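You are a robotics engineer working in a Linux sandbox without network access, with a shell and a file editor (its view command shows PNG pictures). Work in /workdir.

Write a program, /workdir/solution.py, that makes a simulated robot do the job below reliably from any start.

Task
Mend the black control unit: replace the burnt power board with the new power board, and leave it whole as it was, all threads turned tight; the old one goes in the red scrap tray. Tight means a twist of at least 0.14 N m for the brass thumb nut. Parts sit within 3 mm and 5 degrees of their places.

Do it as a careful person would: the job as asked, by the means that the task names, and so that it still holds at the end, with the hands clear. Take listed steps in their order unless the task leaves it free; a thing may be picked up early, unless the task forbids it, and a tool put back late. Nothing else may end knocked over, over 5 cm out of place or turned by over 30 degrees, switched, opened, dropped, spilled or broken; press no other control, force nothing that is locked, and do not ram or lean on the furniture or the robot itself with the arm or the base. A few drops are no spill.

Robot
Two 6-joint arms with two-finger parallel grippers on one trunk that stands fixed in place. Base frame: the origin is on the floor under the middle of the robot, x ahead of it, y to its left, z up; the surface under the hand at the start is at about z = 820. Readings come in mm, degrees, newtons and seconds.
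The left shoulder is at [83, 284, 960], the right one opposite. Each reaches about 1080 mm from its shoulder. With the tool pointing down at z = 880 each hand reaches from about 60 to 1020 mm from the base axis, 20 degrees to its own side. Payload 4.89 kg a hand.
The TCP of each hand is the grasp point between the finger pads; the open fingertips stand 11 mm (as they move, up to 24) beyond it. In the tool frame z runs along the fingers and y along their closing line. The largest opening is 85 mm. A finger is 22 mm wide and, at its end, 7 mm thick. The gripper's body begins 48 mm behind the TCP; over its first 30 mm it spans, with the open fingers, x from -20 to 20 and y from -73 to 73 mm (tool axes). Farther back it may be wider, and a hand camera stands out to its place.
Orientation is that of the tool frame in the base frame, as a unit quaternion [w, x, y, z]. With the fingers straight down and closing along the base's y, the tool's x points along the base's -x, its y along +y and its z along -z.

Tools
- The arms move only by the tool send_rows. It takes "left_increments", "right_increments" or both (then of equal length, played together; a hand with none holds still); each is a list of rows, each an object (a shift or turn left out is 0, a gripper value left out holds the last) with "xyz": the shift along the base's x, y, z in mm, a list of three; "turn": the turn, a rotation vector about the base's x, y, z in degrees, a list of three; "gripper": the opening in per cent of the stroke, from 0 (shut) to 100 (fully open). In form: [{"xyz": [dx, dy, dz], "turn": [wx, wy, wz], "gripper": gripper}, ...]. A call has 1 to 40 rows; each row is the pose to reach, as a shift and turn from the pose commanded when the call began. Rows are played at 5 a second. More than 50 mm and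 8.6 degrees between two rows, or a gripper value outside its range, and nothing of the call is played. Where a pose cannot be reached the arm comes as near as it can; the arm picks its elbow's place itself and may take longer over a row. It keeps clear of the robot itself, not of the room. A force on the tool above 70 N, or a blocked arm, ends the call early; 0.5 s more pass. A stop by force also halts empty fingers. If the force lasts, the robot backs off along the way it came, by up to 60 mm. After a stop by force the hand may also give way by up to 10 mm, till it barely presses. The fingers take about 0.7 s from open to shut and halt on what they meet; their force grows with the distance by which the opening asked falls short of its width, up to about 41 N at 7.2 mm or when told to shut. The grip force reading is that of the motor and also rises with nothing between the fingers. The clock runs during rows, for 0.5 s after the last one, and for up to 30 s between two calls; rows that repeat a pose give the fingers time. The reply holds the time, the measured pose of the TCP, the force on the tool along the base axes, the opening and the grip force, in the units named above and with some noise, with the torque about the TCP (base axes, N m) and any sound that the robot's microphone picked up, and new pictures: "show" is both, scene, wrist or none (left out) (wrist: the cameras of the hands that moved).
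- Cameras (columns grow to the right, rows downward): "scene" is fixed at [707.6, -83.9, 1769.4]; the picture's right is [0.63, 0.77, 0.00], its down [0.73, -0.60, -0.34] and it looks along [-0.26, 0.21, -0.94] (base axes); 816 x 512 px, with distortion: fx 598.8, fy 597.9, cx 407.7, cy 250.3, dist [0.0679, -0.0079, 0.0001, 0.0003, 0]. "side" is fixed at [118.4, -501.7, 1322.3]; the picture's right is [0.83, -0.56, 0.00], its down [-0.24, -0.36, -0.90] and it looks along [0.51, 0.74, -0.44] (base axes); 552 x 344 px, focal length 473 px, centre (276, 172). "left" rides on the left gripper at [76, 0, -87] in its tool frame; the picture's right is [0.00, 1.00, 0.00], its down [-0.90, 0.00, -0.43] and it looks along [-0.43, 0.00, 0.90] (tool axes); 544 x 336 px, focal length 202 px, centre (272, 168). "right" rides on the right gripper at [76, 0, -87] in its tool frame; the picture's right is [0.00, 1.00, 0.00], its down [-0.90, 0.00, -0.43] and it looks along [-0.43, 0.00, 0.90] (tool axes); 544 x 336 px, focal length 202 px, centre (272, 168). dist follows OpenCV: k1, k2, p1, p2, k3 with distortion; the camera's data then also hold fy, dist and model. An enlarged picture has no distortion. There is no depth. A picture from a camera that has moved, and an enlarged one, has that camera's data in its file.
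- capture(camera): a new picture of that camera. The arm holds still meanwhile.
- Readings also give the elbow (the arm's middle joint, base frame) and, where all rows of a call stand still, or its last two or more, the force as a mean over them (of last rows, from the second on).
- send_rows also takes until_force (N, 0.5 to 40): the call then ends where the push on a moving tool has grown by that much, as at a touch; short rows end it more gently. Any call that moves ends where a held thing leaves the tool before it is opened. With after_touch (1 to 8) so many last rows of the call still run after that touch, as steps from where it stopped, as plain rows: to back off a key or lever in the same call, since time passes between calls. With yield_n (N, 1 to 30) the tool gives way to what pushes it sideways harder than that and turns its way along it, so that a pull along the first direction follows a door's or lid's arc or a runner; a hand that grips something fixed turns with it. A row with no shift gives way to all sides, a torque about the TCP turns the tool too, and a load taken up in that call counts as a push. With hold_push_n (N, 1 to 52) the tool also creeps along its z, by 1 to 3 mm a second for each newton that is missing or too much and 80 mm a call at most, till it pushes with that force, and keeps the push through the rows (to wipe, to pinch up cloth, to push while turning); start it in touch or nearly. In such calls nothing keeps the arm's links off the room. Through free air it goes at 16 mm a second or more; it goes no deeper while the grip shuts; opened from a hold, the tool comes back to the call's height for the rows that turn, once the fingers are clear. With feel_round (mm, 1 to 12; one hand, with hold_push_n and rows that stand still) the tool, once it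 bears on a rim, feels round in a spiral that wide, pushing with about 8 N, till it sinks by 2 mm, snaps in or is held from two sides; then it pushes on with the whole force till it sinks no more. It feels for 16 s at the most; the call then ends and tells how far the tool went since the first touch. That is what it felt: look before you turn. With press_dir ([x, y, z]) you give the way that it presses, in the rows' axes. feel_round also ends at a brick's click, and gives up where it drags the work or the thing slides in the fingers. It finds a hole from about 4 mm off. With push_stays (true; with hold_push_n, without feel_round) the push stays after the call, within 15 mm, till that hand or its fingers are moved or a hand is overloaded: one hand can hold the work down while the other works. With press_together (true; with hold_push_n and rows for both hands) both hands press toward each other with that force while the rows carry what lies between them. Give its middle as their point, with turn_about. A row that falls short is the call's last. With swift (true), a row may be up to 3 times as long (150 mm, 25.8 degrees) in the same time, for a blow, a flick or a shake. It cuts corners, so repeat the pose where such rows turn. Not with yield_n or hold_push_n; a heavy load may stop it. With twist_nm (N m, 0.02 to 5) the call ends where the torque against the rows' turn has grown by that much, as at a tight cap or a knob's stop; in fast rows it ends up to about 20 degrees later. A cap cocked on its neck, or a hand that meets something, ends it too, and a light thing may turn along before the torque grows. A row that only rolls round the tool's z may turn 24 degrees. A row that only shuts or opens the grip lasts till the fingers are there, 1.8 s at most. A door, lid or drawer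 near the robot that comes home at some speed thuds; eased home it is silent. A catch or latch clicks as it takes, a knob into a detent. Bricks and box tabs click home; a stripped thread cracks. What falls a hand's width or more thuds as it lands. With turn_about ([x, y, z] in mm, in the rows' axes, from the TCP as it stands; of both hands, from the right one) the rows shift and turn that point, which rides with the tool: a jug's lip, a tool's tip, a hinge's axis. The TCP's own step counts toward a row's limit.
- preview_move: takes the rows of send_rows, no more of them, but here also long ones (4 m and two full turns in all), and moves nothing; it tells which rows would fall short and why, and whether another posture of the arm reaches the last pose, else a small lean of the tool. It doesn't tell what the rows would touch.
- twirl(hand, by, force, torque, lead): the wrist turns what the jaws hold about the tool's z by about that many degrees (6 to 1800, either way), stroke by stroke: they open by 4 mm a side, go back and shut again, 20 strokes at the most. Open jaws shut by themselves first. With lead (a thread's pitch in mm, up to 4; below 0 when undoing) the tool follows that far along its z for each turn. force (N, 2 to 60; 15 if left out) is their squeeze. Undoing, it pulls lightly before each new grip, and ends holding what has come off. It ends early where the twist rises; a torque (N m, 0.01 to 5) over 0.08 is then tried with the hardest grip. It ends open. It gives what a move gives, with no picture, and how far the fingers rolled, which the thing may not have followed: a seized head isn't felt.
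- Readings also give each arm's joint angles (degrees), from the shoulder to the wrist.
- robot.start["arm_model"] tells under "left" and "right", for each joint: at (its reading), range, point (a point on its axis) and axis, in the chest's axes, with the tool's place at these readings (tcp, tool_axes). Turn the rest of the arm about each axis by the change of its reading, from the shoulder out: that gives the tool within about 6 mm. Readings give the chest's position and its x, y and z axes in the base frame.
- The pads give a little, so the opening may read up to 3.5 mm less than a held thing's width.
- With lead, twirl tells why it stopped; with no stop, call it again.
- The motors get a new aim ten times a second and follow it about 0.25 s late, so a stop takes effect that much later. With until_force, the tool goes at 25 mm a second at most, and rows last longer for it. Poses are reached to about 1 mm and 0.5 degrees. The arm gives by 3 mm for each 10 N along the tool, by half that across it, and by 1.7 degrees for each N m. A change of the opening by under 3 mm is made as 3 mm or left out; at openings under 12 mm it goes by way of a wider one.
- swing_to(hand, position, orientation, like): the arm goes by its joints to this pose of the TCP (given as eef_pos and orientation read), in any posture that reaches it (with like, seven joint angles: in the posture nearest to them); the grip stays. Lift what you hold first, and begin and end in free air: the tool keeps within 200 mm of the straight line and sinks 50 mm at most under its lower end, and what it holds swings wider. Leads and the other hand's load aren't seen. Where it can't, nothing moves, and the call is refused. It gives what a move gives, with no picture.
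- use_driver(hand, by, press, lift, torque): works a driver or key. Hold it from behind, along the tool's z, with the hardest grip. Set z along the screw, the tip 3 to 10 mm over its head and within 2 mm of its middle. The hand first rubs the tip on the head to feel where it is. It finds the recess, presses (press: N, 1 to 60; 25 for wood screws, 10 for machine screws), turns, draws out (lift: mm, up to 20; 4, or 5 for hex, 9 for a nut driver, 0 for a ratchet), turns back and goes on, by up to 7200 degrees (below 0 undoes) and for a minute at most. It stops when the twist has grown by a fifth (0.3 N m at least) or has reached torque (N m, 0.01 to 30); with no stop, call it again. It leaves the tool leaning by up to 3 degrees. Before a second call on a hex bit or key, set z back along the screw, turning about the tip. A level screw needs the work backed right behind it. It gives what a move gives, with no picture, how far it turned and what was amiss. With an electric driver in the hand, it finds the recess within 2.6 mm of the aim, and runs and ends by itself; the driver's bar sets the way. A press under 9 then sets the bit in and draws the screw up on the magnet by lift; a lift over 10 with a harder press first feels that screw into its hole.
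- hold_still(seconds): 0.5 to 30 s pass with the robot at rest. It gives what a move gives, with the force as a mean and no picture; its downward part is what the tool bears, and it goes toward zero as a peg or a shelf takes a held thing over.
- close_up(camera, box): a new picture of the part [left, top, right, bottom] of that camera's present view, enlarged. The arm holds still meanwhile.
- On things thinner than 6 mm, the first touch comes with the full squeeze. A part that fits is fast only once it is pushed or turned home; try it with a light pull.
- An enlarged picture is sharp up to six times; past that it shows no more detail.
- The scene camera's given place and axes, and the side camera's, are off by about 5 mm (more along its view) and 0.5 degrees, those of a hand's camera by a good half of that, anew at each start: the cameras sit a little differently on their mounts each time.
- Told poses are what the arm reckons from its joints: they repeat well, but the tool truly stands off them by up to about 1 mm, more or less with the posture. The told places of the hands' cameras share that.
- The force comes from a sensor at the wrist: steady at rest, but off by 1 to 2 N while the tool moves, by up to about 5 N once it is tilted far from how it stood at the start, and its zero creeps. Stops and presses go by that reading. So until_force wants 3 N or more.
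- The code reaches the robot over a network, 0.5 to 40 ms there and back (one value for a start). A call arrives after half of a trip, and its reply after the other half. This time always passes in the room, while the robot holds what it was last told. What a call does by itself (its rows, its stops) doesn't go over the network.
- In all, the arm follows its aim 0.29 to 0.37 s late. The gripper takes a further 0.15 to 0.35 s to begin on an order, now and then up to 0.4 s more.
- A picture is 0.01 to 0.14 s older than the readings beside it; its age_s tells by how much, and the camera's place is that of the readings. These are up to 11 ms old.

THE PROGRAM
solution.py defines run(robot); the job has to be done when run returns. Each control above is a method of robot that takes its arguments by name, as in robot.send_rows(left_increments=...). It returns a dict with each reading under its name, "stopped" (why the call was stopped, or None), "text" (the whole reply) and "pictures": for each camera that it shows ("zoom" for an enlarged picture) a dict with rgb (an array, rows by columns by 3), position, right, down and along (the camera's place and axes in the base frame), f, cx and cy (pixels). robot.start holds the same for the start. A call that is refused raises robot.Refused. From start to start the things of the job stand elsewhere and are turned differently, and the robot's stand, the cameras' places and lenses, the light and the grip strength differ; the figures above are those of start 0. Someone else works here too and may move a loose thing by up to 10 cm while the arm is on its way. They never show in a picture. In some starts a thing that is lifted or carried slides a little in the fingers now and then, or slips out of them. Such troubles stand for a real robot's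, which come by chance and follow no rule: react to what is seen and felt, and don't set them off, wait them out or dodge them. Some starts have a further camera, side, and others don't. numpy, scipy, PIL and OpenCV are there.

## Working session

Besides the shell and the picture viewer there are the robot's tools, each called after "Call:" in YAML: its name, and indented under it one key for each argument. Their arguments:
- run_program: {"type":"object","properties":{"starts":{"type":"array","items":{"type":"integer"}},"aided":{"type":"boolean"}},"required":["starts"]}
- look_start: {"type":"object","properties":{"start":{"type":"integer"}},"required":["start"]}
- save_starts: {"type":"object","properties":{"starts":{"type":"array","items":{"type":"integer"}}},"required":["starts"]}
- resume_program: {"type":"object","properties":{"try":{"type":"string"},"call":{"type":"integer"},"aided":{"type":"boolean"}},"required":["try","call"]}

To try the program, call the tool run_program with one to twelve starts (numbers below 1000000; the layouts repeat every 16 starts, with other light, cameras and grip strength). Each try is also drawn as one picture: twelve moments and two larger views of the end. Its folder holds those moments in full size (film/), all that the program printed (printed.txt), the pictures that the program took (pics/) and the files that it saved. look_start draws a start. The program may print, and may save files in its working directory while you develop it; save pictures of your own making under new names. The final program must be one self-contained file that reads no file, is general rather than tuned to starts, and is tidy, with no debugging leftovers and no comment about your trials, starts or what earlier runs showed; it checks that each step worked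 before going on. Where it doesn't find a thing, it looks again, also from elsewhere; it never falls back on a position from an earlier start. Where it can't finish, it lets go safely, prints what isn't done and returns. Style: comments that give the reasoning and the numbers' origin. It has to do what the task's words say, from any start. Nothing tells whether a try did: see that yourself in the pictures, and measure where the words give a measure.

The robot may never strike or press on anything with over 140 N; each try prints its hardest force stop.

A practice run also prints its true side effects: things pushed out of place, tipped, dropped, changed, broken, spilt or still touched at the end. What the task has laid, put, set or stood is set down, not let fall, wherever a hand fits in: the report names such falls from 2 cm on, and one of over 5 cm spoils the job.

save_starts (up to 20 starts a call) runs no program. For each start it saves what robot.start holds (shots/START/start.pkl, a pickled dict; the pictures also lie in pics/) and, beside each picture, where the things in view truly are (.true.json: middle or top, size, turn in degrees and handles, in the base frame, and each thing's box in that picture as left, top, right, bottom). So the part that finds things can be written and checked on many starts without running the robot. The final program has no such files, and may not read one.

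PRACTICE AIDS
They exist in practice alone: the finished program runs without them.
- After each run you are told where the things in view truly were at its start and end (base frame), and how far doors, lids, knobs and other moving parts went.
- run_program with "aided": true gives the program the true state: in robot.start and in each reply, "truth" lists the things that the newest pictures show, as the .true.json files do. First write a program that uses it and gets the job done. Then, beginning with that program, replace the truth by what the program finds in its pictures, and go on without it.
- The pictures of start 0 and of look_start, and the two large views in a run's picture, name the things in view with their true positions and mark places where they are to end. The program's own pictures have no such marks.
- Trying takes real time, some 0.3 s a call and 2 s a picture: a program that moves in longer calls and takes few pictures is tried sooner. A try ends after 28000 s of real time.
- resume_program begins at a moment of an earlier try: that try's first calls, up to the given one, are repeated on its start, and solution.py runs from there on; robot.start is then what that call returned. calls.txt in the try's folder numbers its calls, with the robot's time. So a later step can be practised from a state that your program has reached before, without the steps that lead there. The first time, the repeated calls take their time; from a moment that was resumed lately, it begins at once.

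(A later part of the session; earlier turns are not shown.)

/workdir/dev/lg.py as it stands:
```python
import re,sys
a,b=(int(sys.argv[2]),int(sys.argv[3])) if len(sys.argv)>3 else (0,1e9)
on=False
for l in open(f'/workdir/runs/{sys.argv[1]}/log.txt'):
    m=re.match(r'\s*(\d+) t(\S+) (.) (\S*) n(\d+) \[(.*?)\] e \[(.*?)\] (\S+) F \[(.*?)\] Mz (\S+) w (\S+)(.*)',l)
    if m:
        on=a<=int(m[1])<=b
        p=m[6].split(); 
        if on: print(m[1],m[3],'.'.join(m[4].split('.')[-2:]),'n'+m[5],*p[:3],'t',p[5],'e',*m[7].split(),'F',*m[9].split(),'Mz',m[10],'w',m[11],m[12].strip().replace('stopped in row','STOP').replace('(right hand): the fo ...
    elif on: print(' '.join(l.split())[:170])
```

```bash
cd /workdir; python dev/lg.py 027_start106 167 176 | cut -c1-165; echo; python dev/lg.py 027_start103 287 312 | grep -v "seek\|travel" | cut -c1-165
```

```text
167 r lift.move n6 586.1 -70.7 922.3 t 142.8 e -0.8 -0.1 -0. F -0.7 -0.5 0.9 Mz -0.03 w 18.0 
168 r rise.move n2 585.7 -70.6 931.7 t 142.8 e -1.2 -0. -0.3 F -0.5 -0.2 0.7 Mz -0.02 w 18.0 
parking logic board right [ 655. 57. 820. -105. 0. 0.]
169 r travel.move n6 654.5 58.2 931.7 t 46.8 e -0.8 0.2 -0.3 F 0. -0.5 1.1 Mz -0.01 w 18.0 
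fit 170 set_down.carry.seeming_grip LOGIC q 0.76 [ 653.73 57.52 902.73 -104.62 -0.93 0.05] d [-0.05 -0.18 -0.83 0.2 0.04 0.33]
slide logic board set_down.carry.g 0.47 [-0.05 0.19 0.83] [ 0.04 -0.33 -0.2 ]
171 r lower.move n2 654.6 58. 931.7 t 46.8 e -0.7 0. -0.3 F -0.5 -0.5 0.9 Mz -0.01 w 18.0 
172 r lower.feel n17 654.8 58.8 890.5 t 46.7 e -0.5 0.8 29.8 F -1.1 -0.3 1.7 Mz -0.01 w 18.0 STOP 11 
lower logic board 41.8
SETBACK 172 the logic board did not come down on its place
173 r rise.move n3 654.2 57.5 932. t 46.8 e -0.6 -1.3 0. F -0.4 -0.2 0.8 Mz -0.03 w 18.0 
parking logic board right [ 634. -225. 820. 150. 0. 0.]
174 r travel.move n11 634.6 -226.2 931.7 t -35.7 e -0.2 -0.6 -0.3 F -0.2 0.4 1.1 Mz -0.01 w 18.0 
fit 175 set_down.carry.seeming_grip LOGIC q 0.77 [ 633.9 -226.88 902.7 150. -0.27 0.12] d [-0.13 -0.05 -1.15 0.02 0.06 0.56]
slide logic board set_down.carry.g 0.56 [-0.12 0.05 1.15] [ 0.06 -0.56 -0.01]
176 r lower.move n2 634.5 -226.1 931.7 t -35.5 e -0.3 -0.5 -0.3 F -0.4 0.2 1.3 Mz -0.01 w 18.0 

fit 288 insert.carry.seeming_grip LID q 0.58 [ 692.22 -155.89 898.9 -108.46 0.15 0.11] d [-0.04 -0.04 -0.07 -0. 0. -0.05]
slide lid insert.carry.g 0.04 [-0.04 0.03 0.07] [0. 0.05 0. ]
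289 r lower.move n2 692.5 -156.6 932.1 t 60.6 e -0.4 -0.5 0.1 F -0.1 0.8 -1.4 Mz -0.02 w 20.4 
290 r lower.feel n4 692.4 -156.7 921.9 t 60.6 e -0.5 -0.6 -0.2 F 0.1 0.4 -1.3 Mz -0.01 w 20.4 
291 r settle.move n2 692.9 -156.6 918.1 t 60.6 e -0. -0.5 0. F 0.7 0.8 -1.3 Mz 0.0 w 20.4 
292 r settle.move n2 692.9 -156.5 917.7 t 60.5 e -0. -0.4 -0.4 F 0.1 1. -1.1 Mz -0.01 w 20.4 
293 r settle.move n2 692.5 -155.3 918.4 t 60.4 e -0.4 0.8 0.3 F 0.7 0.6 -1.3 Mz 0.0 w 20.4 
294 r lower.feel n17 692.4 -155.7 896.6 t 60.5 e -0.5 0.4 8.5 F 0.2 0.5 0.6 Mz 0.01 w 20.4 STOP 14 
lower lid 2.5
295 r fit_loose.insert n5 690.2 -154.5 893. t 60.4 e -2.2 1.2 -3.6 F -2.2 -2.4 4.9 Mz 0.02 w 20.4 the right tool went since the first touch: [-2.1, 1.1, -3.5]
296 r release.set_fingers n2 690.3 -154.6 893. t 60.4 e 0.1 -0.1 0. F -0.7 0.6 -0.2 Mz -0.01 w 31.7 
297 r rise.move n3 690.1 -153.4 929.6 t 60.3 e -0.1 1.1 -2.4 F -0.3 0.5 -0.8 Mz -0.02 w 31.7 
298 r rise.move n2 690.4 -154.4 931.7 t 60.4 e 0.2 0.1 -0.3 F -0.3 0.4 -0.9 Mz -0.02 w 31.7 
fit 300 fit_loose.leave_seated.confirm LID q 0.65 [ 689.86 -154.43 860.89 -108.6 -0.01 -0.02] d [-0.32 -3.4 -0.11 -0.03 -0.01 -0.02]
SETBACK 300 the lid does not lie in its place
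fit 302 locate.find.confirm LID q 0.76 [ 689.9 -154.5 861.15 -108.58 -0.02 -0.01] d [ 0.05 0.06 0.15 0.02 -0.02 -0.01]
fit 304 g.locate.confirm LID q 0.77 [ 689.75 -154.53 861.25 -108.58 -0.01 -0.01] d [ 0.07 -0.13 0.25 -0.01 -0.01 -0.01]
fit 308 g.locate.confirm LID q 0.72 [ 689.98 -154.66 861.21 -108.67 0. 0. ] d [ 0.05 0.26 0.21 -0.09 0. 0. ]
fit 312 g.locate.confirm LID q 0.75 [ 689.97 -154.25 861.19 -108.49 -0.01 0. ] d [-0.38 -0.14 0.19 0.18 -0.01 0. ]
locate lid [ 689.9 -154.49 860.52 -108.49 0. 0. ] sits False
parking lid right [ 559. -111. 820. -120. 0. 0.]
```

```bash
cd /workdir; n=$(grep -n "lower logic board 8.9" runs/027_start99/log.txt | cut -d: -f1); c=$(head -$n runs/027_start99/log.txt | grep -E "^ *[0-9]+ t" | tail -1 | awk '{print $1}'); python dev/lg.py 027_start99 $((c-6)) $((c+50)) | grep -E "lower|slide|insert|fit_logic|leave_seated|SETBACK|STEP" | cut -c1-190
```

```text
STEP 22 bring_near
STEP 24 calibrate
STEP 38 remove first thumb nut
```

```bash
cd /workdir; n=$(grep -n "  lower .* 8.9" runs/027_start99/log.txt | cut -d: -f1); c=$(head -$n runs/027_start99/log.txt | grep -E "^ *[0-9]+ t" | tail -1 | awk '{print $1}'); python dev/lg.py 027_start99 $((c-6)) $((c+75)) | grep -E "lower|slide|insert|fit_logic|leave_seated|SETBACK|STEP" | grep -v "lower.move" | cut -c1-170 | head -40;  grep -B1 -A2 "lower lid [24]" runs/027_start1{00,11}/log.txt -h | tr -s ' '| cut -c1-200
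```

```text
260 r lower.feel n14 825.7 -77.3 873.4 t -81.4 e -0.1 0.1 -0.1 F 0.1 0. -0.5 Mz 0.0 w 18.7 
264 r lower.feel n12 825.8 -77.9 864.4 t -81.4 e 0. -0.5 14.9 F 0.4 0.9 0.3 Mz 0.04 w 18.7 STOP 6 d
lower new power board 8.9
265 r fit_loose.insert n5 827.7 -79.3 855.3 t -81.3 e 1.9 -1.4 -9.1 F -0.5 0.2 0.6 Mz 0.0 w 18.7 STOP 5 (right hand): it sank and bears again, or i the right
fit 269 fit_loose.leave_seated.confirm POWER q 0.77 [826.88 -78.95 823.77 -66.84 0.01 0.02] d [ 2.2 0.4 -0.23 -0.48 0.01 0.02]
fit 269 fit_loose.leave_seated.confirm POWER q 0.55 [826.9 -78.98 823.62 113.2 -0.02 -0.02] d [-0.03 -0.01 -0.16 0.03 -0.01 -0.01]
STEP 269 fit_logic
slide logic board fetch.grasp.g 0.60 [ 0.51 -0.52 -0.23] [ 0.03 -0.13 0.11]
fit 283 insert.carry.seeming_grip LOGIC q 0.70 [824.28 -76.91 904.49 -66.68 0.17 0.34] d [-0.46 -0.04 0.7 -0.15 0.16 0.5 ]
slide logic board insert.carry.g 0.05 [ 0.46 -0.04 -0.69] [-0.16 0.5 0.14]
285 r lower.feel n5 825.3 -76.7 917.6 t -81.4 e -0.1 0.2 -0.1 F 0.2 0.3 -0.2 Mz 0.02 w 18.0 
289 r lower.feel n24 825. -76.7 908.8 t -81.4 e -0.4 0.2 38.5 F 0. 0.3 0.4 Mz 0.03 w 18.0 STOP 6 d
lower logic board 32.5
290 r fit_logic.insert n5 826.7 -79.4 877. t -81.2 e 1.7 -2.7 -31.8 F 0.2 0.2 0.9 Mz 0.02 w 18.0 STOP 5 (right hand): it sank and bears again, or i the right
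291 r persist.fit_logic n3 826.7 -79.3 876.9 t -81.2 e 0. 0.1 1.9 F -0.1 0.2 3.7 Mz 0.01 w 18.0 
292 r persist.fit_logic n3 826.8 -79.3 876.9 t -81.2 e 0.1 0.1 3.9 F -0.4 0.1 7.3 Mz 0.02 w 18.0 
293 r persist.fit_logic n3 827. -79.2 876.8 t -81.2 e 0.3 0.2 5.8 F -1.1 -0.2 10.8 Mz 0.03 w 18.0 
294 r persist.fit_logic n3 827.2 -79.2 876.7 t -81.2 e 0.5 0.2 7.7 F -2. -0.9 14. Mz 0.03 w 18.0 
295 r persist.fit_logic n3 827. -79.4 875.8 t -81.2 e 0.3 0. 8.8 F -2.5 -0.9 16.2 Mz 0.02 w 18.0 heard: snap
296 r fit_logic.move n2 827. -79.4 875.8 t -81.2 e 0. 0. 0. F 0.2 0.4 0.5 Mz 0.03 w 18.0 
fit 300 fit_logic.leave_seated.confirm LOGIC q 0.83 [826.34 -79.51 847.88 -66.67 0. -0.02] d [ 2.74 -0.17 0.28 -0.19 0. -0.02]
STEP 300 fit_loose lid
slide lid fetch.grasp.g 0.82 [ 0.7 -0.5 0.14] [-0.03 0.14 0.17]
fit 314 insert.carry.seeming_grip LID q 0.44 [824.67 -77.34 899.7 -66.74 -0.01 -0.17] d [-0.01 -0.04 -0.08 -0.07 -0.03 -0.16]
fit 314 insert.carry.seeming_grip LID q 0.44 [824.67 -77.34 899.7 -66.74 -0. -0.17] d [-0.01 -0.04 -0.08 -0.07 -0.02 -0.16]
316 r lower.feel n5 825.3 -76.8 920.6 t -81.6 e 0.1 -0. -0.5 F 0.1 0.4 -1. Mz 0.04 w 20.5 
320 r lower.feel n17 824.8 -76.2 909.3 t -81.5 e -0.4 0.6 22.2 F 0. 0.1 0.6 Mz 0.02 w 20.5 STOP 8 d
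lower lid 16.2
321 r fit_loose.insert n5 826.6 -78.5 893.3 t -81.4 e 1.8 -2.3 -16. F -0.1 -0.1 0.4 Mz 0.03 w 20.5 STOP 5 (right hand): it sank and bears again, or i the right
fit 325 fit_loose.leave_seated.confirm LID q 0.92 [825.65 -78.48 861.58 -66.78 -0. -0.02] d [ 1.43 -0.25 0.58 -0.14 -0. -0.02]
STEP 325 fit_nut first thumb nut
slide first thumb nut fetch.grasp.g 0.49 [-1.4 -0.47 1.66] [-0.04 -0.59 -0. ]
fit 339 insert.carry.seeming_grip NUT q 0.71 [ 846.98 -129.06 898.61 128.43 0.59 2.76] d [-0.38 0.14 -0.06 0.01 0.66 2.11]
slide first thumb nut insert.carry.g 0.19 [-0.4 -0.04 0.06] [ 0.08 -2.21 -0. ]
289 t499.5 r g.lower.feel n17 [589.2 -72.8 897. -0.2 -0.2 138.8] e [-0. -0.2 8.5] 0.6 F [0.5 0.9 0.3] Mz 0.02 w 20.3 stopped in row 15 (right hand): the force on the tool change 
 lower lid 2.5
290 t516.7 r persist.fit_loose.insert n5 [587.7 -73.1 893.5 0.2 -0. 138.1] e [-1.5 -0.3 -3.5] 0.83 F [2.8 1.3 6. ] Mz 0.15 w 20.3 the right tool went since the first touch: [-1.4, -0.2, -3.6]
291 t519.0 r leave_seated.release.set_fingers n2 [587.6 -73.1 893.5 0.2 -0. 138.1] e [-0.1 0. 0. ] 0.0 F [0.7 0.7 0.2] Mz 0.0 w 31.7 
--
286 t519.5 r g.lower.feel n17 [700.6 -77.3 898.5 0.1 0.3 10.7] e [-0.2 0.2 10.2] 0.46 F [0.7 0.4 0.9] Mz 0.03 w 20.4 stopped in row 13 (right hand): the force on the tool change 
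 lower lid 4.2
287 t536.8 r persist.fit_loose.insert n5 [700.6 -77. 896.5 0.5 -0. 10.1] e [ 0. 0.3 -2. ] 0.76 F [0.9 1.7 7.7] Mz -0.14 w 20.4 the right tool went since the first touch: [0.4, 0.2, -1.7]
288 t539.1 r leave_seated.release.set_fingers n2 [700.6 -77.1 896.5 0.5 -0. 10.1] e [ 0. -0.1 0. ] 0.0 F [ 0.8 0.1 -0.1] Mz 0.02 w 31.6 
```

```bash
cd /workdir/dev; ls; wc -l src/*.py; cat src/00_head.py src/10_geometry.py src/20_parts.py
```

```text
a.png
a.py
b.png
build.sh
charts.pkl
charts.png
debug.py
e1.py
e10.py
e11.py
e12.py
e2.py
e3.py
e4.py
e5.py
e6.py
e7.py
e8.py
e9.py
ed.py
final.py
hgeo.py
inject.py
lg.py
lib0.py
lib1.py
m0.npy
m0.png
m0T.npy
m1.png
m2.png
m3.png
meas0.py
meas1.py
mkcharts.py
mont.py
p1.py
sfm.py
sfm2.py
sm.py
src
src_v18
src_v21
src_v24
t1.py
t10.py
t11.py
t11b.py
t12.py
t13.py
t14.py
t15.py
t16.py
t17.py
t18.py
t19.py
t2.py
t3.py
t4.py
t5.py
t6.py
t7.py
t8.py
t9.py
vis.py
x1.py
x2.py
x3.py
x4.py
x_survey.py
   24 src/00_head.py
   64 src/10_geometry.py
  129 src/20_parts.py
  250 src/30_vision.py
  173 src/40_arm.py
  301 src/50_eyes.py
  397 src/60_handling.py
  135 src/65_holding.py
  315 src/70_repair.py
 1788 total
"""Replace the burnt power board of the black control unit.

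The unit is a stack on two threaded studs: power board, logic board, lid and two brass
thumb nuts. The right hand takes it apart, laying each part on bare table, puts the burnt
board in the red tray, and builds it up again on the new board. The left hand holds the
light case down while the nuts are turned and the logic board is drawn.

A part is looked at from close by before it is taken and after it is put down, every move
into contact ends by touch, and a step that has not worked is tried again after whatever
fell has been found and laid flat.
"""

import itertools
from contextlib import contextmanager, suppress
from dataclasses import dataclass

import cv2
import numpy as np
from numpy.linalg import inv, norm
from scipy.ndimage import binary_closing, binary_erosion, distance_transform_edt, gaussian_filter1d, label
from scipy.optimize import least_squares
from scipy.spatial.transform import Rotation


# ----------------------------------------------------------------------------
# Poses: 4 x 4 matrices in the base frame, in mm and degrees.
# ----------------------------------------------------------------------------

UP = np.array([0.0, 0.0, 1.0])


def pose(xyz=(0, 0, 0), turn=(0, 0, 0)):
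    """The pose with this shift and this rotation vector."""
    T = np.eye(4)
    T[:3, :3] = Rotation.from_rotvec(turn, degrees=True).as_matrix()
    T[:3, 3] = xyz
    return T


def flat(x, y, z, yaw=0.0):
    """The pose of a thing that lies level."""
    return pose((x, y, z), (0, 0, yaw))


HALF_TURN = flat(0, 0, 0, 180)


def lifted(T, height):
    return pose((0, 0, height)) @ T


def apply(T, points):
    return np.asarray(points, float) @ T[:3, :3].T + T[:3, 3]


def turn_of(T):
    return Rotation.from_matrix(T[:3, :3]).as_rotvec(degrees=True)


def yaw_of(T):
    return np.degrees(np.arctan2(T[1, 0], T[0, 0]))


def tilt_of(T):
    return np.degrees(np.arccos(np.clip(T[2, 2], -1, 1)))


def levelled(T):
    return flat(*T[:3, 3], yaw_of(T))


def slid(start, T):
    """The pose nearest to T that a thing reaches from start by sliding on its support."""
    change = inv(start) @ T
    return start @ flat(*change[:2, 3], 0, yaw_of(change))


def apart(A, B):
    """Distance and angle between two poses."""
    return norm(A[:3, 3] - B[:3, 3]), norm(turn_of(inv(A) @ B))


def wrap(angle):
    return (angle + 180) % 360 - 180


def heading(angle):
    return np.array([np.cos(np.radians(angle)), np.sin(np.radians(angle)), 0.0])


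# ----------------------------------------------------------------------------
# The parts. All sizes are those of the parts themselves, as measured. A part's
# frame lies in the middle of its underside, with x along its length and z up.
# ----------------------------------------------------------------------------

# Weights on log R, G, B that make a face stand out from what surrounds it.
# Steps in these logs do not change with exposure or colour cast.
CUES = {
    'white': (0.33, 0.33, 0.33), 'dark': (-0.8, -0.2, 0.0),
    'green': (-1.0, 1.3, -0.3), 'blue': (-1.0, 0.0, 1.0),
    'red': (1.0, -1.0, 0.0), 'brass': (0.5, 1.0, -0.5),
}


def box_edge(half, z, cue, at=(0, 0), foot=None, flare=0.0, corner=2.0, step=3.5):
    """Points round a rectangle, a row each: place, foot, outward normal, cue.

    The foot is the edge below it, which forms the outline when seen from that side.
    On the long sides it stands out by flare.
    """
    rows = []
    for axis, side in itertools.product((0, 1), (-1, 1)):
        run = half[1 - axis] - corner
        for s in np.linspace(-run, run, int(2 * run / step) + 2):
            p, n = np.array([*at, z], float), np.zeros(3)
            p[axis] += side * half[axis]
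            p[1 - axis] += s
            n[axis] = side
            rows.append([*p, *(p + axis * flare * n)[:2], z if foot is None else foot,
                         *n, *CUES[cue]])
    return np.array(rows)


def round_edge(radius, z, cue, places=((0, 0),), foot=None, count=12):
    """The same for discs or, with a negative radius, holes."""
    rows = []
    for at, angle in itertools.product(places, np.arange(count) * 360 / count):
        n = heading(angle)
        p = np.array([*at, z]) + radius * n
        rows.append([*p, *p[:2], z if foot is None else foot, *n, *CUES[cue]])
    return np.array(rows)


@dataclass(eq=False)
class Shape:
    half: tuple             # half its length and width
    height: float
    face: float             # height of the face that paint describes
    paint: list             # for the search: colour, weight, half size, middle; later ones cover
    edges: np.ndarray       # for the fit
    tall: bool = False      # its side walls may hide its outline
    grip_z: float = 0.0     # TCP height at which the fingertips end 3 mm over the face beside the grip
    grip_width: float = 0.0
    margin: tuple = (0, 0)  # room on the table that it needs beyond its half length and width
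    pull: float = 3.5       # N; if lifting it takes more, it is caught or the case hangs on it
    blocks: list = None     # half size, middle and top of its solid parts, unless it is one block


STUDS = ((52, 0), (-52, 0))         # the threaded studs, which also guide logic board and lid
PINS = ((34, -21), (-34, -21))      # the power board's locating pins
STUD_TIP, PIN_TIP, RIM, LID_TOP = 60.0, 13.0, 44.0, 47.0

LABEL = box_edge((35.2, 11.1), 6.6, 'white', at=(0, -27), step=2.5)
LID_PAINT = [('table', 0.25, (80, 57), (0, 0)), ('dark', 0.0, (69, 47), (0, 0)),
             ('dark', 0.25, (63, 40), (0, 0)), ('dark', 0.25, (63, 11), (0, -27)),
             ('dark', 0.0, (39, 14), (0, -27)), ('white', 0.3, (34, 10), (0, -27))]
LID = Shape((65, 42), 19, 6, LID_PAINT, np.r_[LABEL, box_edge((65, 42), 6, 'dark', foot=3)],
            grip_z=33, grip_width=20.5, blocks=[((65, 42), (0, 0), 6), ((24, 10), (0, 0), 19)])
CASE_BLOCKS = [((72, 45), (0, 0), RIM)] + [((2, 2), stud, STUD_TIP) for stud in STUDS]
# The case's cooling fins stand out by 3 mm just under the rim, its connectors by 13 mm at one
# end; the rest of its margin is for the knuckles of a hand that works beside it.
UNIT = Shape((65, 42), 64, 47, LID_PAINT + [('brass', 0.2, (13, 13), stud) for stud in STUDS],
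             np.r_[LABEL + np.r_[0, 0, 41, 0, 0, 41, np.zeros(6)],
                   box_edge((65, 42), 47, 'dark', foot=37.7, flare=3, corner=11)],
             tall=True, grip_z=74, grip_width=20.5, margin=(16, 10), pull=9, blocks=CASE_BLOCKS)
CASE = Shape((65, 42), 60, 43,
             [('table', 0.4, (80, 60), (0, 0)), ('dark', 0.0, (69, 48), (0, 0)),
              ('dark', 0.7, (64, 41), (0, 0)), ('table', -1.0, (52, 26), (0, 0))],
             np.r_[box_edge((65, 42), 42.6, 'dark', foot=37.7, flare=3, corner=11),
                   round_edge(1.6, STUD_TIP + 0.2, 'white', STUDS)],
             tall=True, margin=(16, 10), blocks=CASE_BLOCKS)
LOGIC = Shape((59, 30), 15, 1.7,
              [('blue', -0.6, (68, 39), (0, 0)), ('blue', 1.1, (58, 29), (0, 0)),
               ('blue', -0.3, (12, 8), (0, 0))],
              np.r_[box_edge((59, 30), 1.7, 'blue', foot=0.5),
                    round_edge(-3.2, 1.7, 'blue', STUDS, foot=0.5),
                    box_edge((12.85, 8.85), 13.8, 'brass', foot=1.7)],
              grip_z=28.7, grip_width=18)
# Holes on one side and capacitors on the other tell which way round a power board lies.
POWER_MARKS = np.r_[round_edge(-2.7, 4, 'green', PINS),
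                    round_edge(4.9, 20.3, 'white', ((33.2, 16.1), (-33.2, 16.1)))]
POWER_EDGES = np.r_[box_edge((42, 29), 4, 'green', foot=2.5, step=3), POWER_MARKS,
                    box_edge((21, 4.85), 20.6, 'white', corner=1)]
POWER_PAINT = [('green', -0.6, (51, 38), (0, 0)), ('green', 1.1, (41, 28), (0, 0)),
               ('green', 0.0, (22, 11), (0, 0))]
POWER = Shape((42, 29), 22, 4, POWER_PAINT, POWER_EDGES, grip_z=31.5, grip_width=19)
BURNT = Shape((42, 29), 22, 4, POWER_PAINT + [('green', -0.4, (19, 20), (7, 0))], POWER_EDGES,
              grip_z=31.5, grip_width=19)
NUT = Shape((10, 10), 17, 15, [('brass', -0.6, (19, 19), (0, 0)), ('brass', 0.0, (13, 13), (0, 0)),
                               ('brass', 1.0, (8, 8), (0, 0))],
            np.r_[round_edge(10.05, 17, 'brass', count=32), round_edge(-3.1, 17, 'brass', count=16)],
            grip_z=31, grip_width=20.4, margin=(14, 14), pull=2.2)      # the margin is for the fingers
# The ends of the nut's collar and of its fluted body, which make its outline however it lies.
NUT_RIMS = np.array([radius * heading(angle) + (0, 0, z) for angle in range(0, 360, 12)
                     for radius, z in ((6.2, 0), (9.9, 4.8), (9.9, 16.3))])
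NUT_MIDDLE = 10.0
TUMBLED = 25.0      # tilted by less, a nut rocks back onto its collar
TRAY = Shape((67.5, 50), 22, 21, [('red', -0.6, (78, 60), (0, 0)), ('red', 1.0, (66, 49), (0, 0))],
             box_edge((67.5, 50), 21, 'red', corner=12), tall=True)
TRAY_FLOOR = 4.0

# Where the parts sit in the case.
POWER_SEAT, LOGIC_SEAT, LID_SEAT = pose((0, 0, 4)), pose((0, 0, 27.6)), pose((0, 0, 41))
NUT_SEATS = [pose((*stud, 47)) for stud in STUDS]
NUT_REST = 4.7      # how high over its seat a loose nut rests on the start of the thread


def tipped(angle):
    """The pose of a nut that touches the level z = 0 with its middle over the origin, tipped toward x."""
    T = pose(turn=(0, angle, 0)) @ pose((0, 0, -NUT_MIDDLE))
    return lifted(T, -apply(T, NUT_RIMS)[:, 2].min())


def support(T):
    """The level frame in which a nut at T is so tipped, and the angle."""
    angle = np.degrees(np.arctan2(-T[2, 0], T[2, 2]))
    return T @ inv(tipped(angle)), angle
```

```bash
cd /workdir/dev; cat src/60_handling.py src/65_holding.py
```

```text
# ----------------------------------------------------------------------------
# Picking up, carrying and putting down.
# ----------------------------------------------------------------------------

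ATTEMPTS = 8            # at any one step
SAG = 8.0               # how far a part can slide down in the fingers and still be held


def grip_pose(shape, turn=0.0, lean=0.0):
    """The tool's pose in the frame of a part that it holds.

    It leans about the fingers' closing line, through the middle of their last 22 mm, and
    rises by what their corners then dip; a positive lean brings the camera up.
    """
    height = shape.grip_z - 13 + 5 * abs(np.sin(np.radians(lean)))
    return flat(0, 0, height, turn) @ pose(turn=(0, lean, 0)) @ pose((0, 0, 13)) @ DOWN


def play_for(thing):
    """By how much the fingers stand wider than a thing; beside a nut, the lid's fins are in the way."""
    return 7.0 if thing.shape is NUT and thing.mounted else 11.5


@dataclass
class Plan:
    arm: Arm
    grip: np.ndarray
    goal: np.ndarray


@dataclass
class Load:
    """A thing in the fingers."""
    arm: Arm
    thing: Thing
    grip: np.ndarray            # the tool's pose in its frame
    seeming: np.ndarray = None  # the same as the hand's camera showed it


class Handling(Bench):

    def __init__(self, robot):
        super().__init__(robot)
        self.load = None
        self.stray = None       # a part that got away and has yet to be seen to
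        self.missed = []        # poses at which a grip or a hold did not come about

    def finger_room(self, thing, T):
        """How far the open fingers at T stay from other things that stand higher than their tips."""
        inside = (thing.shape.grip_width + play_for(thing)) / 2
        tips = apply(T, list(itertools.product((-11, -5, 0, 5, 11), (-inside - 8, -inside, inside, inside + 8),
                                               [FINGERTIP])))
        room = np.inf
        for other in self.things:
            if other is not thing and other.at is not None:
                local = apply(inv(other.at), tips)
                for half, at, top in other.shape.blocks or [(other.shape.half, (0, 0), other.shape.height)]:
                    distance = norm(np.maximum(abs(local[:, :2] - at) - half, 0), axis=1)
                    room = np.min(distance, where=local[:, 2] < top, initial=room)
        return room

    def nut_room(self, nut, poses):
        """How well the fingers at each of the poses get round a nut, up to 6 for the best.

        Where the table is not known to be bare, there may be something that is not of the job.
        """
        depth = distance_transform_edt(self.bare, CELL) - distance_transform_edt(~self.bare, CELL)
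        merits = []
        for T in poses:
            charted = self.at_points(depth, apply(T, [(0, -20, FINGERTIP), (0, 20, FINGERTIP)])).min()
            misses = sum(apart(T, P)[0] < 12 and abs(T[:3, 1] @ P[:3, 1]) > 0.9 for P in self.missed)
            merits.append(min(self.finger_room(nut, T), 4) + np.clip(charted / 4, -2, 2) - 5 * misses)
        return np.array(merits)

    def grips(self, thing, start, lean):
        """The ways to take a thing that lies at start."""
        if thing.shape is not NUT:
            return [grip_pose(thing.shape, turn, lean) for turn in (0, 180)]
        # A nut that has fallen may stand right beside something; the pads still cover it 6 mm off centre.
        turns, asides = np.mgrid[0:360:15, -6:7:6].reshape(2, -1)
        level, faults = start, abs(asides) / 6
        if tilt_of(start) > TUMBLED:    # it is taken lower, and best along or across its axis
            level, faults = lifted(support(start)[0], -4), faults + abs(np.sin(np.radians(2 * turns)))
        poses = [level @ grip_pose(NUT, turn, lean) @ pose((aside, 0, 0)) for turn, aside in zip(turns, asides)]
        merits = self.nut_room(thing, poses) - faults
        return [inv(start) @ T for T in itertools.compress(poses, merits > merits.max() - 0.5)]

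    def route(self, arm, start, grips, goals):
        """Of the grips and goals that an arm reaches, the pair with the least rolling, or None."""
        options = []
        now = arm.split(arm.aim)[5]
        for grip, goal in itertools.product(grips, goals):
            first, last = arm.split(start @ grip)[5], arm.split(goal @ grip)[5]
            cost = abs(first - now) + abs(last - first) + 10 * max(0, abs(last) - 150, abs(first) - 150)
            options.append((cost, Plan(arm, grip, goal)))
        for _, plan in sorted(options, key=lambda option: option[0])[:30]:
            if arm.reaches(plan.goal @ plan.grip, hover(plan.goal @ plan.grip)):
                return plan
        return None

    def plan(self, thing, start, goals, exact=False):
        """How to bring a thing from start to one of the goals, or None.

        Exact work is done upright by the calibrated hand. Otherwise a far place is reached
        by the other arm or by leaning: up to 25 degrees with the camera low, beyond which
        it would no longer clear the unit, and up to 30 between the studs.
        """
        leans = [0] if exact else [0, 12, -12, 20, -20, 25, -25, 30]
        if not exact and (thing is self.case or norm((start - self.case.at)[:2, 3]) > 60):
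            leans.append(40)
        for lean, arm in itertools.product(leans, [self.hand] if exact else self.arms.values()):
            grips = [grip for grip in self.grips(thing, start, lean)
                     if arm.reaches(start @ grip, hover(start @ grip))]
            plan = self.route(arm, start, grips, goals)
            if plan:
                return plan
        return None

    def seats(self, thing):
        """The poses in which a part may sit in the case."""
        turns = range(0, 360, 15) if thing.shape is NUT else [0]
        return [self.case.at @ thing.seat @ flat(0, 0, 0, turn) for turn in turns]

    def parking(self, thing, then=None, exact=True):
        """A plan that takes a thing to bare table, from where it can go on: to then, or to its seat."""
        load = self.load
        if then is None and thing.shape not in (NUT, UNIT):
            then = self.seats(thing)
        if exact:
            spots = self.spots(thing, [self.hand, load.arm] if load else [self.hand])
        else:       # to be handed over; a lean of 25 degrees adds 100 mm of reach
            spots = self.spots(thing, self.arms.values(), REACH + 100)
        now = load.arm.aim @ inv(load.grip) if load else thing.at
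        lie = tipped(support(now)[1]) if thing.shape is NUT and tilt_of(now) > TUMBLED else np.eye(4)
        for goals in spots:
            goals = [goal @ lie for goal in goals if then is None or self.plan(thing, goal, then, exact)]
            plan = self.route(load.arm, now, [load.grip], goals) if load else self.plan(thing, now, goals)
            if plan:
                return plan
        raise Setback(f'there is no bare place within reach for the {thing.name}')

    def righting(self, nut):
        """A plan that tips a tumbled nut toward upright, or else takes it to where that can be done.

        Taken across its body, 4 mm from the fingers' end, it can be tipped by 65 degrees: from
        a lean of 25 with the camera low to one of 40 the other way. It rocks on to its next rest.
        """
        angle = support(nut.at)[1]
        tip = min(angle, 65)
        grip = (pose((0, 0, NUT_MIDDLE), (0, 25 / 65 * tip - angle, 0))
                @ flat(0, 0, FINGERTIP - 4, 180) @ DOWN)

        def clear(arm, T):
            if not arm.reaches(T, hover(T)):
                return False
            balls = arm.balls(T, 32)
            beyond = abs(apply(inv(self.case.at), balls[:, :3])) - (*CASE_BLOCKS[0][0], UNIT.height)
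            return np.all(norm(np.maximum(beyond, 0), axis=1) > balls[:, 3])

        T = nut.at @ grip
        arms = [arm for arm in self.arms.values() if clear(arm, T) and self.nut_room(nut, [T])[0] > 3.5]
        for spot in itertools.islice(self.spots(nut, [self.hand]), 150):
            for arm in arms:
                goals = [goal @ tipped(angle - tip) for goal in spot]
                plan = self.route(arm, nut.at, [grip], [goal for goal in goals if clear(arm, goal @ grip)])
                if plan:
                    return plan
            if not arms:
                goals = [goal @ tipped(angle) for goal in spot]
                plan = self.plan(nut, nut.at, [goal for goal in goals if clear(self.hand, goal @ grip)])
                if plan:
                    return plan
        raise Setback(f'there is no place where the {nut.name} can be stood up')

    def straddle(self, arm, thing, T):
        """Lower the open fingers round a thing that has just been found."""
        # Lengthwise, only the logic board is ever taken; its grip is 26 mm long.
        crosswise = abs((inv(thing.at) @ T)[1, 1]) > 0.5 or thing.shape is NUT
        # From here the fingertips are still over the thing's top.
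        above = lifted(T, 22) if tilt_of(thing.at) > TUMBLED else pose(18 * thing.at[:3, 2]) @ T
        arm.move(hover(above), (thing.shape.grip_width if crosswise else 26) + play_for(thing))
        arm.zero = arm.read('force')[2]
        blocked = arm.aim[2, 3] > above[2, 3] + 3 and arm.feel(above, 0)
        if not blocked and arm.feel(T, 8):
            arm.move(lifted(arm.tool, 1.5))
        # Fingers that were stopped by a board's face or a neighbour may still be deep enough.
        if apart(arm.tool, T)[0] > thing.shape.height + FINGERTIP - thing.shape.grip_z - 5:
            self.missed.append(T)
            raise Setback(f'something was in the way of the fingers at the {thing.name}')

    def grasp(self, arm, thing, grip):
        """Take hold of a thing that has just been found."""
        self.straddle(arm, thing, thing.at @ grip)
        load = self.clasp(arm, thing, thing.at)
        if load.seeming is not None and self.slide(load.grip, load.seeming) > 4.5:
            load.grip = load.seeming    # it did not lie as it seemed to

    def clasp(self, arm, thing, T):
        """Shut the fingers on a thing at T, which they centre, and note how it looks in them."""
        arm.set_fingers(0)
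        arm.emptied = None
        grip = inv(T) @ arm.tool
        self.load = Load(arm, thing, grip @ pose((0, apply(inv(grip), UP * thing.shape.height / 2)[1], 0)))
        self.check_hold()
        self.load.seeming = self.seeming_grip(self.load.grip)
        return self.load

    def check_hold(self):
        """Every part's grip is 17 to 26 mm wide; the reading may be 3.5 mm under that."""
        arm, thing, grip = self.load.arm, self.load.thing, self.load.grip
        if not 12 < arm.read('gripper_width') < 30:
            self.load, self.stray = None, thing
            T = (arm.tool if arm.emptied is None else arm.emptied) @ inv(grip)
            if norm((T - thing.at)[:2, 3]) > 15:
                self.note(thing, flat(*T[:2, 3], TABLE, yaw_of(T)))
            raise Setback(f'the {thing.name} is not in the fingers')

    def draw(self, height=6.0):
        """Raise the held part a little; tells if it has come free, and else lowers it again.

        Even at full stretch, the arm pulls with over 1 N for each mm that it is held back.
        A board that lies aslant is tipped up to 6 degrees further, which frees it if it is wedged.
        """
        arm, thing, start = self.load.arm, self.load.thing, self.load.arm.aim
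        middle, slant = thing.at[:3, 3], np.cross(UP, thing.at[:3, 2]) * (thing.shape is not NUT)
        slant *= 6 / max(norm(slant), 0.2)
        shares = [*np.arange(1.5, height, 1.5) / height, 1, 1, 1]
        reply = arm.play([(pose(middle + UP * height * s, slant * s) @ pose(-middle) @ start, None)
                          for s in shares], until_force=25)
        if 'force' in (reply['stopped'] or '') or arm.zero - arm.read('force')[2] > thing.shape.pull:
            arm.move(start)
            return False
        thing.mounted = False
        self.check_hold()
        return True

    def lift(self):
        """Take the held part straight up, slowly while studs or pins still guide it."""
        arm, thing = self.load.arm, self.load.thing
        if not self.draw():
            thing.mounted = self.sits(thing, 6)     # then its thread or plug holds it
            self.load, self.stray = None, None if thing.mounted else thing
            raise Setback(f'the {thing.name} does not come free')
        arm.move(lifted(arm.aim, np.clip(TABLE + TRANSIT - arm.aim[2, 3], 0, 30)), step=6)
        self.check_hold()
        self.rise(arm)
        self.check_hold()

    def seeming_grip(self, guess):
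        """The grip on the held part as the hand's camera shows it, or None."""
        arm, shape = self.load.arm, self.load.thing.shape
        view = self.view(arm.name, shape, arm.tool @ inv(guess))
        tool = view.told @ inv(arm.lens)
        # The slack is given in the tool's axes.
        slack = np.r_[abs(guess[:3, :3]) @ HELD_SLACK[:3], abs(guess[:3, :3]) @ HELD_SLACK[3:]]
        fits = []
        for reach in (4, 10):
            fits.append(fit([view], shape, tool @ inv(guess), slack, reach))
            if fits[-1][1] > 0.55:
                break
        T, score = max(fits, key=lambda found: found[1])
        return inv(T) @ tool if score > 0.5 else None       # the fingers hide up to a third of it

    def slide(self, before, now):
        """How far the held part shifts across the camera's line of sight from one grip to another."""
        top = (0, 0, self.load.thing.shape.face)
        shift = apply(inv(now), top) - apply(inv(before), top)
        sight = apply(inv(before), top) - self.load.arm.lens[:3, 3]
        return norm(np.cross(shift, sight)) / norm(sight)

    def carry(self, goal):
        """Bring the held part over goal, and follow it if it has slid in the fingers.

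        This close, the camera is off by 1 to 2 mm, more than a part is known to from
        its pick. So only the change in the picture since then counts.
        """
        load = self.load
        self.travel(load.arm, goal @ load.grip, step=30)
        self.check_hold()
        before, least = (load.grip, 3.0) if load.seeming is None else (load.seeming, 1.0)
        now = self.seeming_grip(before)
        if now is not None and (self.slide(before, now) > least or apart(before, now)[1] > 5):
            load.grip, load.seeming = now @ inv(before) @ load.grip, now

    def height_over(self, goal):
        return (self.load.arm.tool @ inv(self.load.grip) - goal)[2, 3]

    def lower(self, goal, entry):
        """Lower the held part onto goal, slowly from entry mm over it; returns how high it stopped."""
        arm, T = self.load.arm, goal @ self.load.grip
        start = lifted(T, min(entry + 5, TABLE + TRANSIT - T[2, 3]))
        arm.move(hover(T))
        if arm.aim[2, 3] < start[2, 3] + 12 or not arm.feel(lifted(start, 4), 0):
            arm.settle(start)
            arm.feel(lifted(T, -6), entry + 11)
        self.check_hold()
        return self.height_over(goal)

    def release(self, T):
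        """Let go of the held part, which rests at T."""
        arm, thing = self.load.arm, self.load.thing
        arm.set_fingers(arm.read('gripper_width') + play_for(thing))
        self.load = None
        self.note(thing, T)
        self.rise(arm)

    def set_down(self, goal):
        """Set the held part down on the table or in the tray, and see where it has come to rest."""
        arm, thing = self.load.arm, self.load.thing
        self.carry(goal)
        if not -4 < self.lower(goal, 3) < SAG + 3:
            self.bare &= ~self.footprint(thing, T=goal)
            raise Setback(f'the {thing.name} did not come down on its place')
        self.release(goal)
        self.find(thing, lambda: (arm, arm.aim))

    def park(self):
        self.set_down(self.parking(self.load.thing).goal)

    def fetch(self, thing, planner):
        """Find a thing, plan its way and pick it up; returns its goal."""
        plans = []

        def vantage():
            if tilt_of(thing.at) > TUMBLED and thing is not self.stray:
                self.stray = thing
                raise Setback(f'the {thing.name} has tipped over')
            plans.append(planner())
            return plans[-1].arm, thing.at @ plans[-1].grip

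        self.find(thing, vantage)
        self.grasp(plans[-1].arm, thing, plans[-1].grip)
        self.lift()
        return plans[-1].goal

    def take(self, thing, goals, exact):
        """Pick a thing up so that it can be brought to one of the goals; returns that goal.

        If no single grip serves both places, it is first set down nearer.
        """
        for _ in range(4):
            goal = self.fetch(thing, lambda: self.plan(thing, thing.at, goals, exact)
                              or self.parking(thing, goals, exact))
            if any(goal is wanted for wanted in goals):
                return goal
            self.set_down(goal)
        raise Setback(f'the {thing.name} cannot be brought to its place')

    def sits(self, thing, within=3.0):
        """Whether a part was last seen in its seat or, a nut, on the start of its thread."""
        if thing.seat is None:
            return False
        T = inv(self.case.at @ thing.seat) @ thing.at
        if thing.shape is NUT:
            return norm(T[:2, 3]) < within and T[2, 3] < NUT_REST + 4 and tilt_of(T) < TUMBLED
        return max(apart(T, np.eye(4))) < within

    def let_go(self, *arms):
        """Raise hands off whatever they touch; only a loose part stays in the fingers."""
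        if self.load and self.load.thing.mounted:
            self.load = None
        for arm in filter(is_low, arms):
            if not (self.load and self.load.arm is arm):
                arm.set_fingers(min(arm.read('gripper_width') + 7, OPEN))
            self.rise(arm)

    def recover(self):
        """After a setback, bring every part to rest either in its seat or flat on the table."""
        self.let_go(*self.arms.values())
        thing = self.stray
        if thing and not self.load:
            thing.mounted = False
            self.locate(thing)
            for _ in range(5):
                if thing.shape is NUT and tilt_of(thing.at) > TUMBLED:
                    self.set_down(self.fetch(thing, lambda: self.righting(thing)))
                    self.locate(thing)
            thing.mounted = self.sits(thing)
            if not thing.mounted and (thing.at[2, 3] > TABLE + 1 or tilt_of(thing.at) > 0.5):
                self.fetch(thing, lambda: self.parking(thing))
        if self.load:
            self.park()
        self.stray = None

    def persist(self, step, *arguments):
        """Do a step, and do it again from a tidy bench if it does not work."""
        for attempt in range(ATTEMPTS):
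            try:
                if attempt:
                    self.recover()
                return step(*arguments)
            except Setback as setback:
                if attempt == ATTEMPTS - 1:
                    raise
                print(f'Trying again: {setback}.')


# ----------------------------------------------------------------------------
# Holding the case down. It weighs 5 N and slides easily: the logic board's plug
# would lift it, and a nut would spin it from about 0.1 N m on.
# ----------------------------------------------------------------------------

ELBOW_ROOM = 12.0       # least gap between the two arms' balls
CLUTTER = (25, 100)     # dips allowed at first, which only the beaker would meet, and at need


@dataclass
class Hold:
    arm: Arm
    at: np.ndarray
    opening: float
    balls: np.ndarray
    clutter: float      # how far the arm dips into the 100 mm that unknown things may stand up
    way: list = None    # poses that lead there from the arm's home


class Holding(Handling):

    def holds(self, arm, poses, opening, case):
        """Those of the poses that an arm reaches while it stays above tray and parts (22 mm)."""
        poses = list(filter(arm.reaches, poses))
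        balls = np.reshape([arm.balls(T, opening) for T in poses], (-1, len(arm.balls(arm.home, 0)), 4))
        height = balls[..., 2] - balls[..., 3] - TABLE
        beside = norm(balls[..., :2] - case[:2, 3], axis=-1) > 110
        room = self.at_points(distance_transform_edt(self.bare, CELL), balls)
        unknown = beside & (room < balls[..., 3])
        clutter = np.max(100 - height, axis=1, where=unknown, initial=0)
        return [Hold(arm, T, opening, balls[i], clutter[i]) for i, T in enumerate(poses) if height[i].min() > 27]

    def way_to(self, hold, waiting):
        """Poses that lead from an arm's home to its hold, past the other arm's balls, or None."""
        arm, T = hold.arm, hold.at
        near = lifted(T @ pose((0, 0, -70)), 25)
        behind = T[:3, 2] * (-1, -1, 0) / norm(T[:2, 2])
        aside = np.array([0, -arm.side, 0])
        # To pass under or round the other arm's wrist, the hand may have to come in from farther off.
        for shift in ([], [120 * behind], [240 * behind], [120 * aside], [240 * aside]):
            way = [pose(xyz) @ near for xyz in shift] + [near, lifted(T, 10)]
            path = [P for ends in zip([arm.home] + way, way) for P in arm.path(*ends)]
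            if all(arm.reaches(P) and gap(arm.balls(P, hold.opening), waiting) > ELBOW_ROOM for P in path[::-1]):
                return way
        return None

    def best_hold(self, holds, busy, waiting):
        """The first of the holds that clear the clutter and the other arm best, or None.

        That arm's balls are those that it sweeps at work, and those while it waits for the hold.
        Holds much like one that was missed come last.
        """
        options = []
        for hold in holds:
            space, misses = gap(hold.balls, busy), sum(apart(hold.at, T)[1] < 35 for T in self.missed)
            if space > ELBOW_ROOM:
                options.append(((misses, round((hold.clutter - min(space, 25)) / 5)), hold))
        for _, hold in sorted(options, key=lambda option: option[0])[:20]:
            hold.way = self.way_to(hold, waiting)
            if hold.way:
                return hold
        return None

    def rim_hold(self, case):
        """The arm and grip that draw the logic board out, and the hold that goes with them, or None.

        The other hand comes in along the case, leaning by 50 degrees, and rests a fingertip
        on either long rim: an opening of 74 mm puts the pads' middles over them.
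        """
        for clutter, (arm, other), turn, end in itertools.product(
                CLUTTER, itertools.permutations(self.arms.values()), (180, 90, 270), (0, 180)):
            grip = grip_pose(LOGIC, end + turn)
            T = case @ LOGIC_SEAT @ grip
            rest = case @ flat(0, 0, 0, end) @ pose((-48, 0, RIM + 19), (0, -50, 0)) @ DOWN
            if arm.reaches(T, hover(T)):
                holds = self.holds(other, [rest, rest @ HALF_TURN], 74, case)
                balls = arm.balls(T, 18)
                hold = self.best_hold([hold for hold in holds if hold.clutter < clutter], balls, balls)
                if hold:
                    return arm, grip, hold
        return None

    def lid_hold(self, case, seat):
        """The range that the wrist can turn a nut through, and the hold that goes with it, or None.

        The shut fingers press on the flat of the lid between its fins and its edge, best
        far from the nut. Their lowest corner lies about 9 mm off the middle of their end.
        """
        poses = []
        toward_nut = case if seat[0, 3] > 0 else case @ HALF_TURN
        for x, lean, swing, roll in itertools.product(
                (-48, -20, 5), (40, 50), sorted(range(-150, 151, 15), key=abs), (90, -90, 0, 180)):
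            end = flat(x, np.copysign(26, -swing), LID_TOP + 9 * np.sin(np.radians(lean)), swing)
            poses.append(toward_nut @ end @ pose(turn=(0, -lean, 0)) @ flat(0, 0, FINGERTIP, roll) @ DOWN)
        holds = self.holds(self.helper, poses, 0, case)
        point = apply(case @ seat, (0, 0, NUT.grip_z))
        # Long strokes save time, but keeping out of the clutter comes first.
        for clutter, span in itertools.product(CLUTTER, (2 * WRIST_TURN, 220, 110)):
            for low in np.arange(-WRIST_TURN, WRIST_TURN - span + 1, 55):
                work = [self.hand.upright(point, turn) for turn in np.linspace(low, low + span, int(span / 25))]
                work += [hover(T) for T in work]
                if self.hand.reaches(*work):
                    busy = np.concatenate([self.hand.balls(T, 28) for T in work])
                    waiting = self.hand.balls(hover(self.hand.upright(point, low + span / 2)), 28)
                    hold = self.best_hold([hold for hold in holds if hold.clutter < clutter], busy, waiting)
                    if hold:
                        return low, low + span, hold
        return None

    @contextmanager
    def holding(self, hold):
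        """Keep the case pressed down with about 15 N."""
        arm, passed = hold.arm, []
        self.missed.append(hold.at)
        try:
            for T in hold.way[:-1]:
                passed.append(T)
                arm.move(T, hold.opening)
            passed.append(hold.way[-1])
            zero = arm.read('force')[2]
            if (arm.feel(hold.way[-1], 0, 6) or not arm.feel(lifted(hold.at, -8), 18)
                    or arm.tool[2, 3] > hold.at[2, 3] + 5):
                raise Setback('the second hand did not meet the case where it should')
            for _ in range(4):
                missing = 15 - (arm.read('force')[2] - zero)
                if missing > 2:     # the arm gives by about 0.3 mm a newton
                    arm.play([(lifted(arm.aim, -0.3 * missing * share), None) for share in (0.5, 1, 1)])
            self.missed.pop()
            yield
        finally:
            for T in reversed(passed):
                arm.move(T, step=5 if T is hold.way[-1] else 45)
            self.rest(arm)
```

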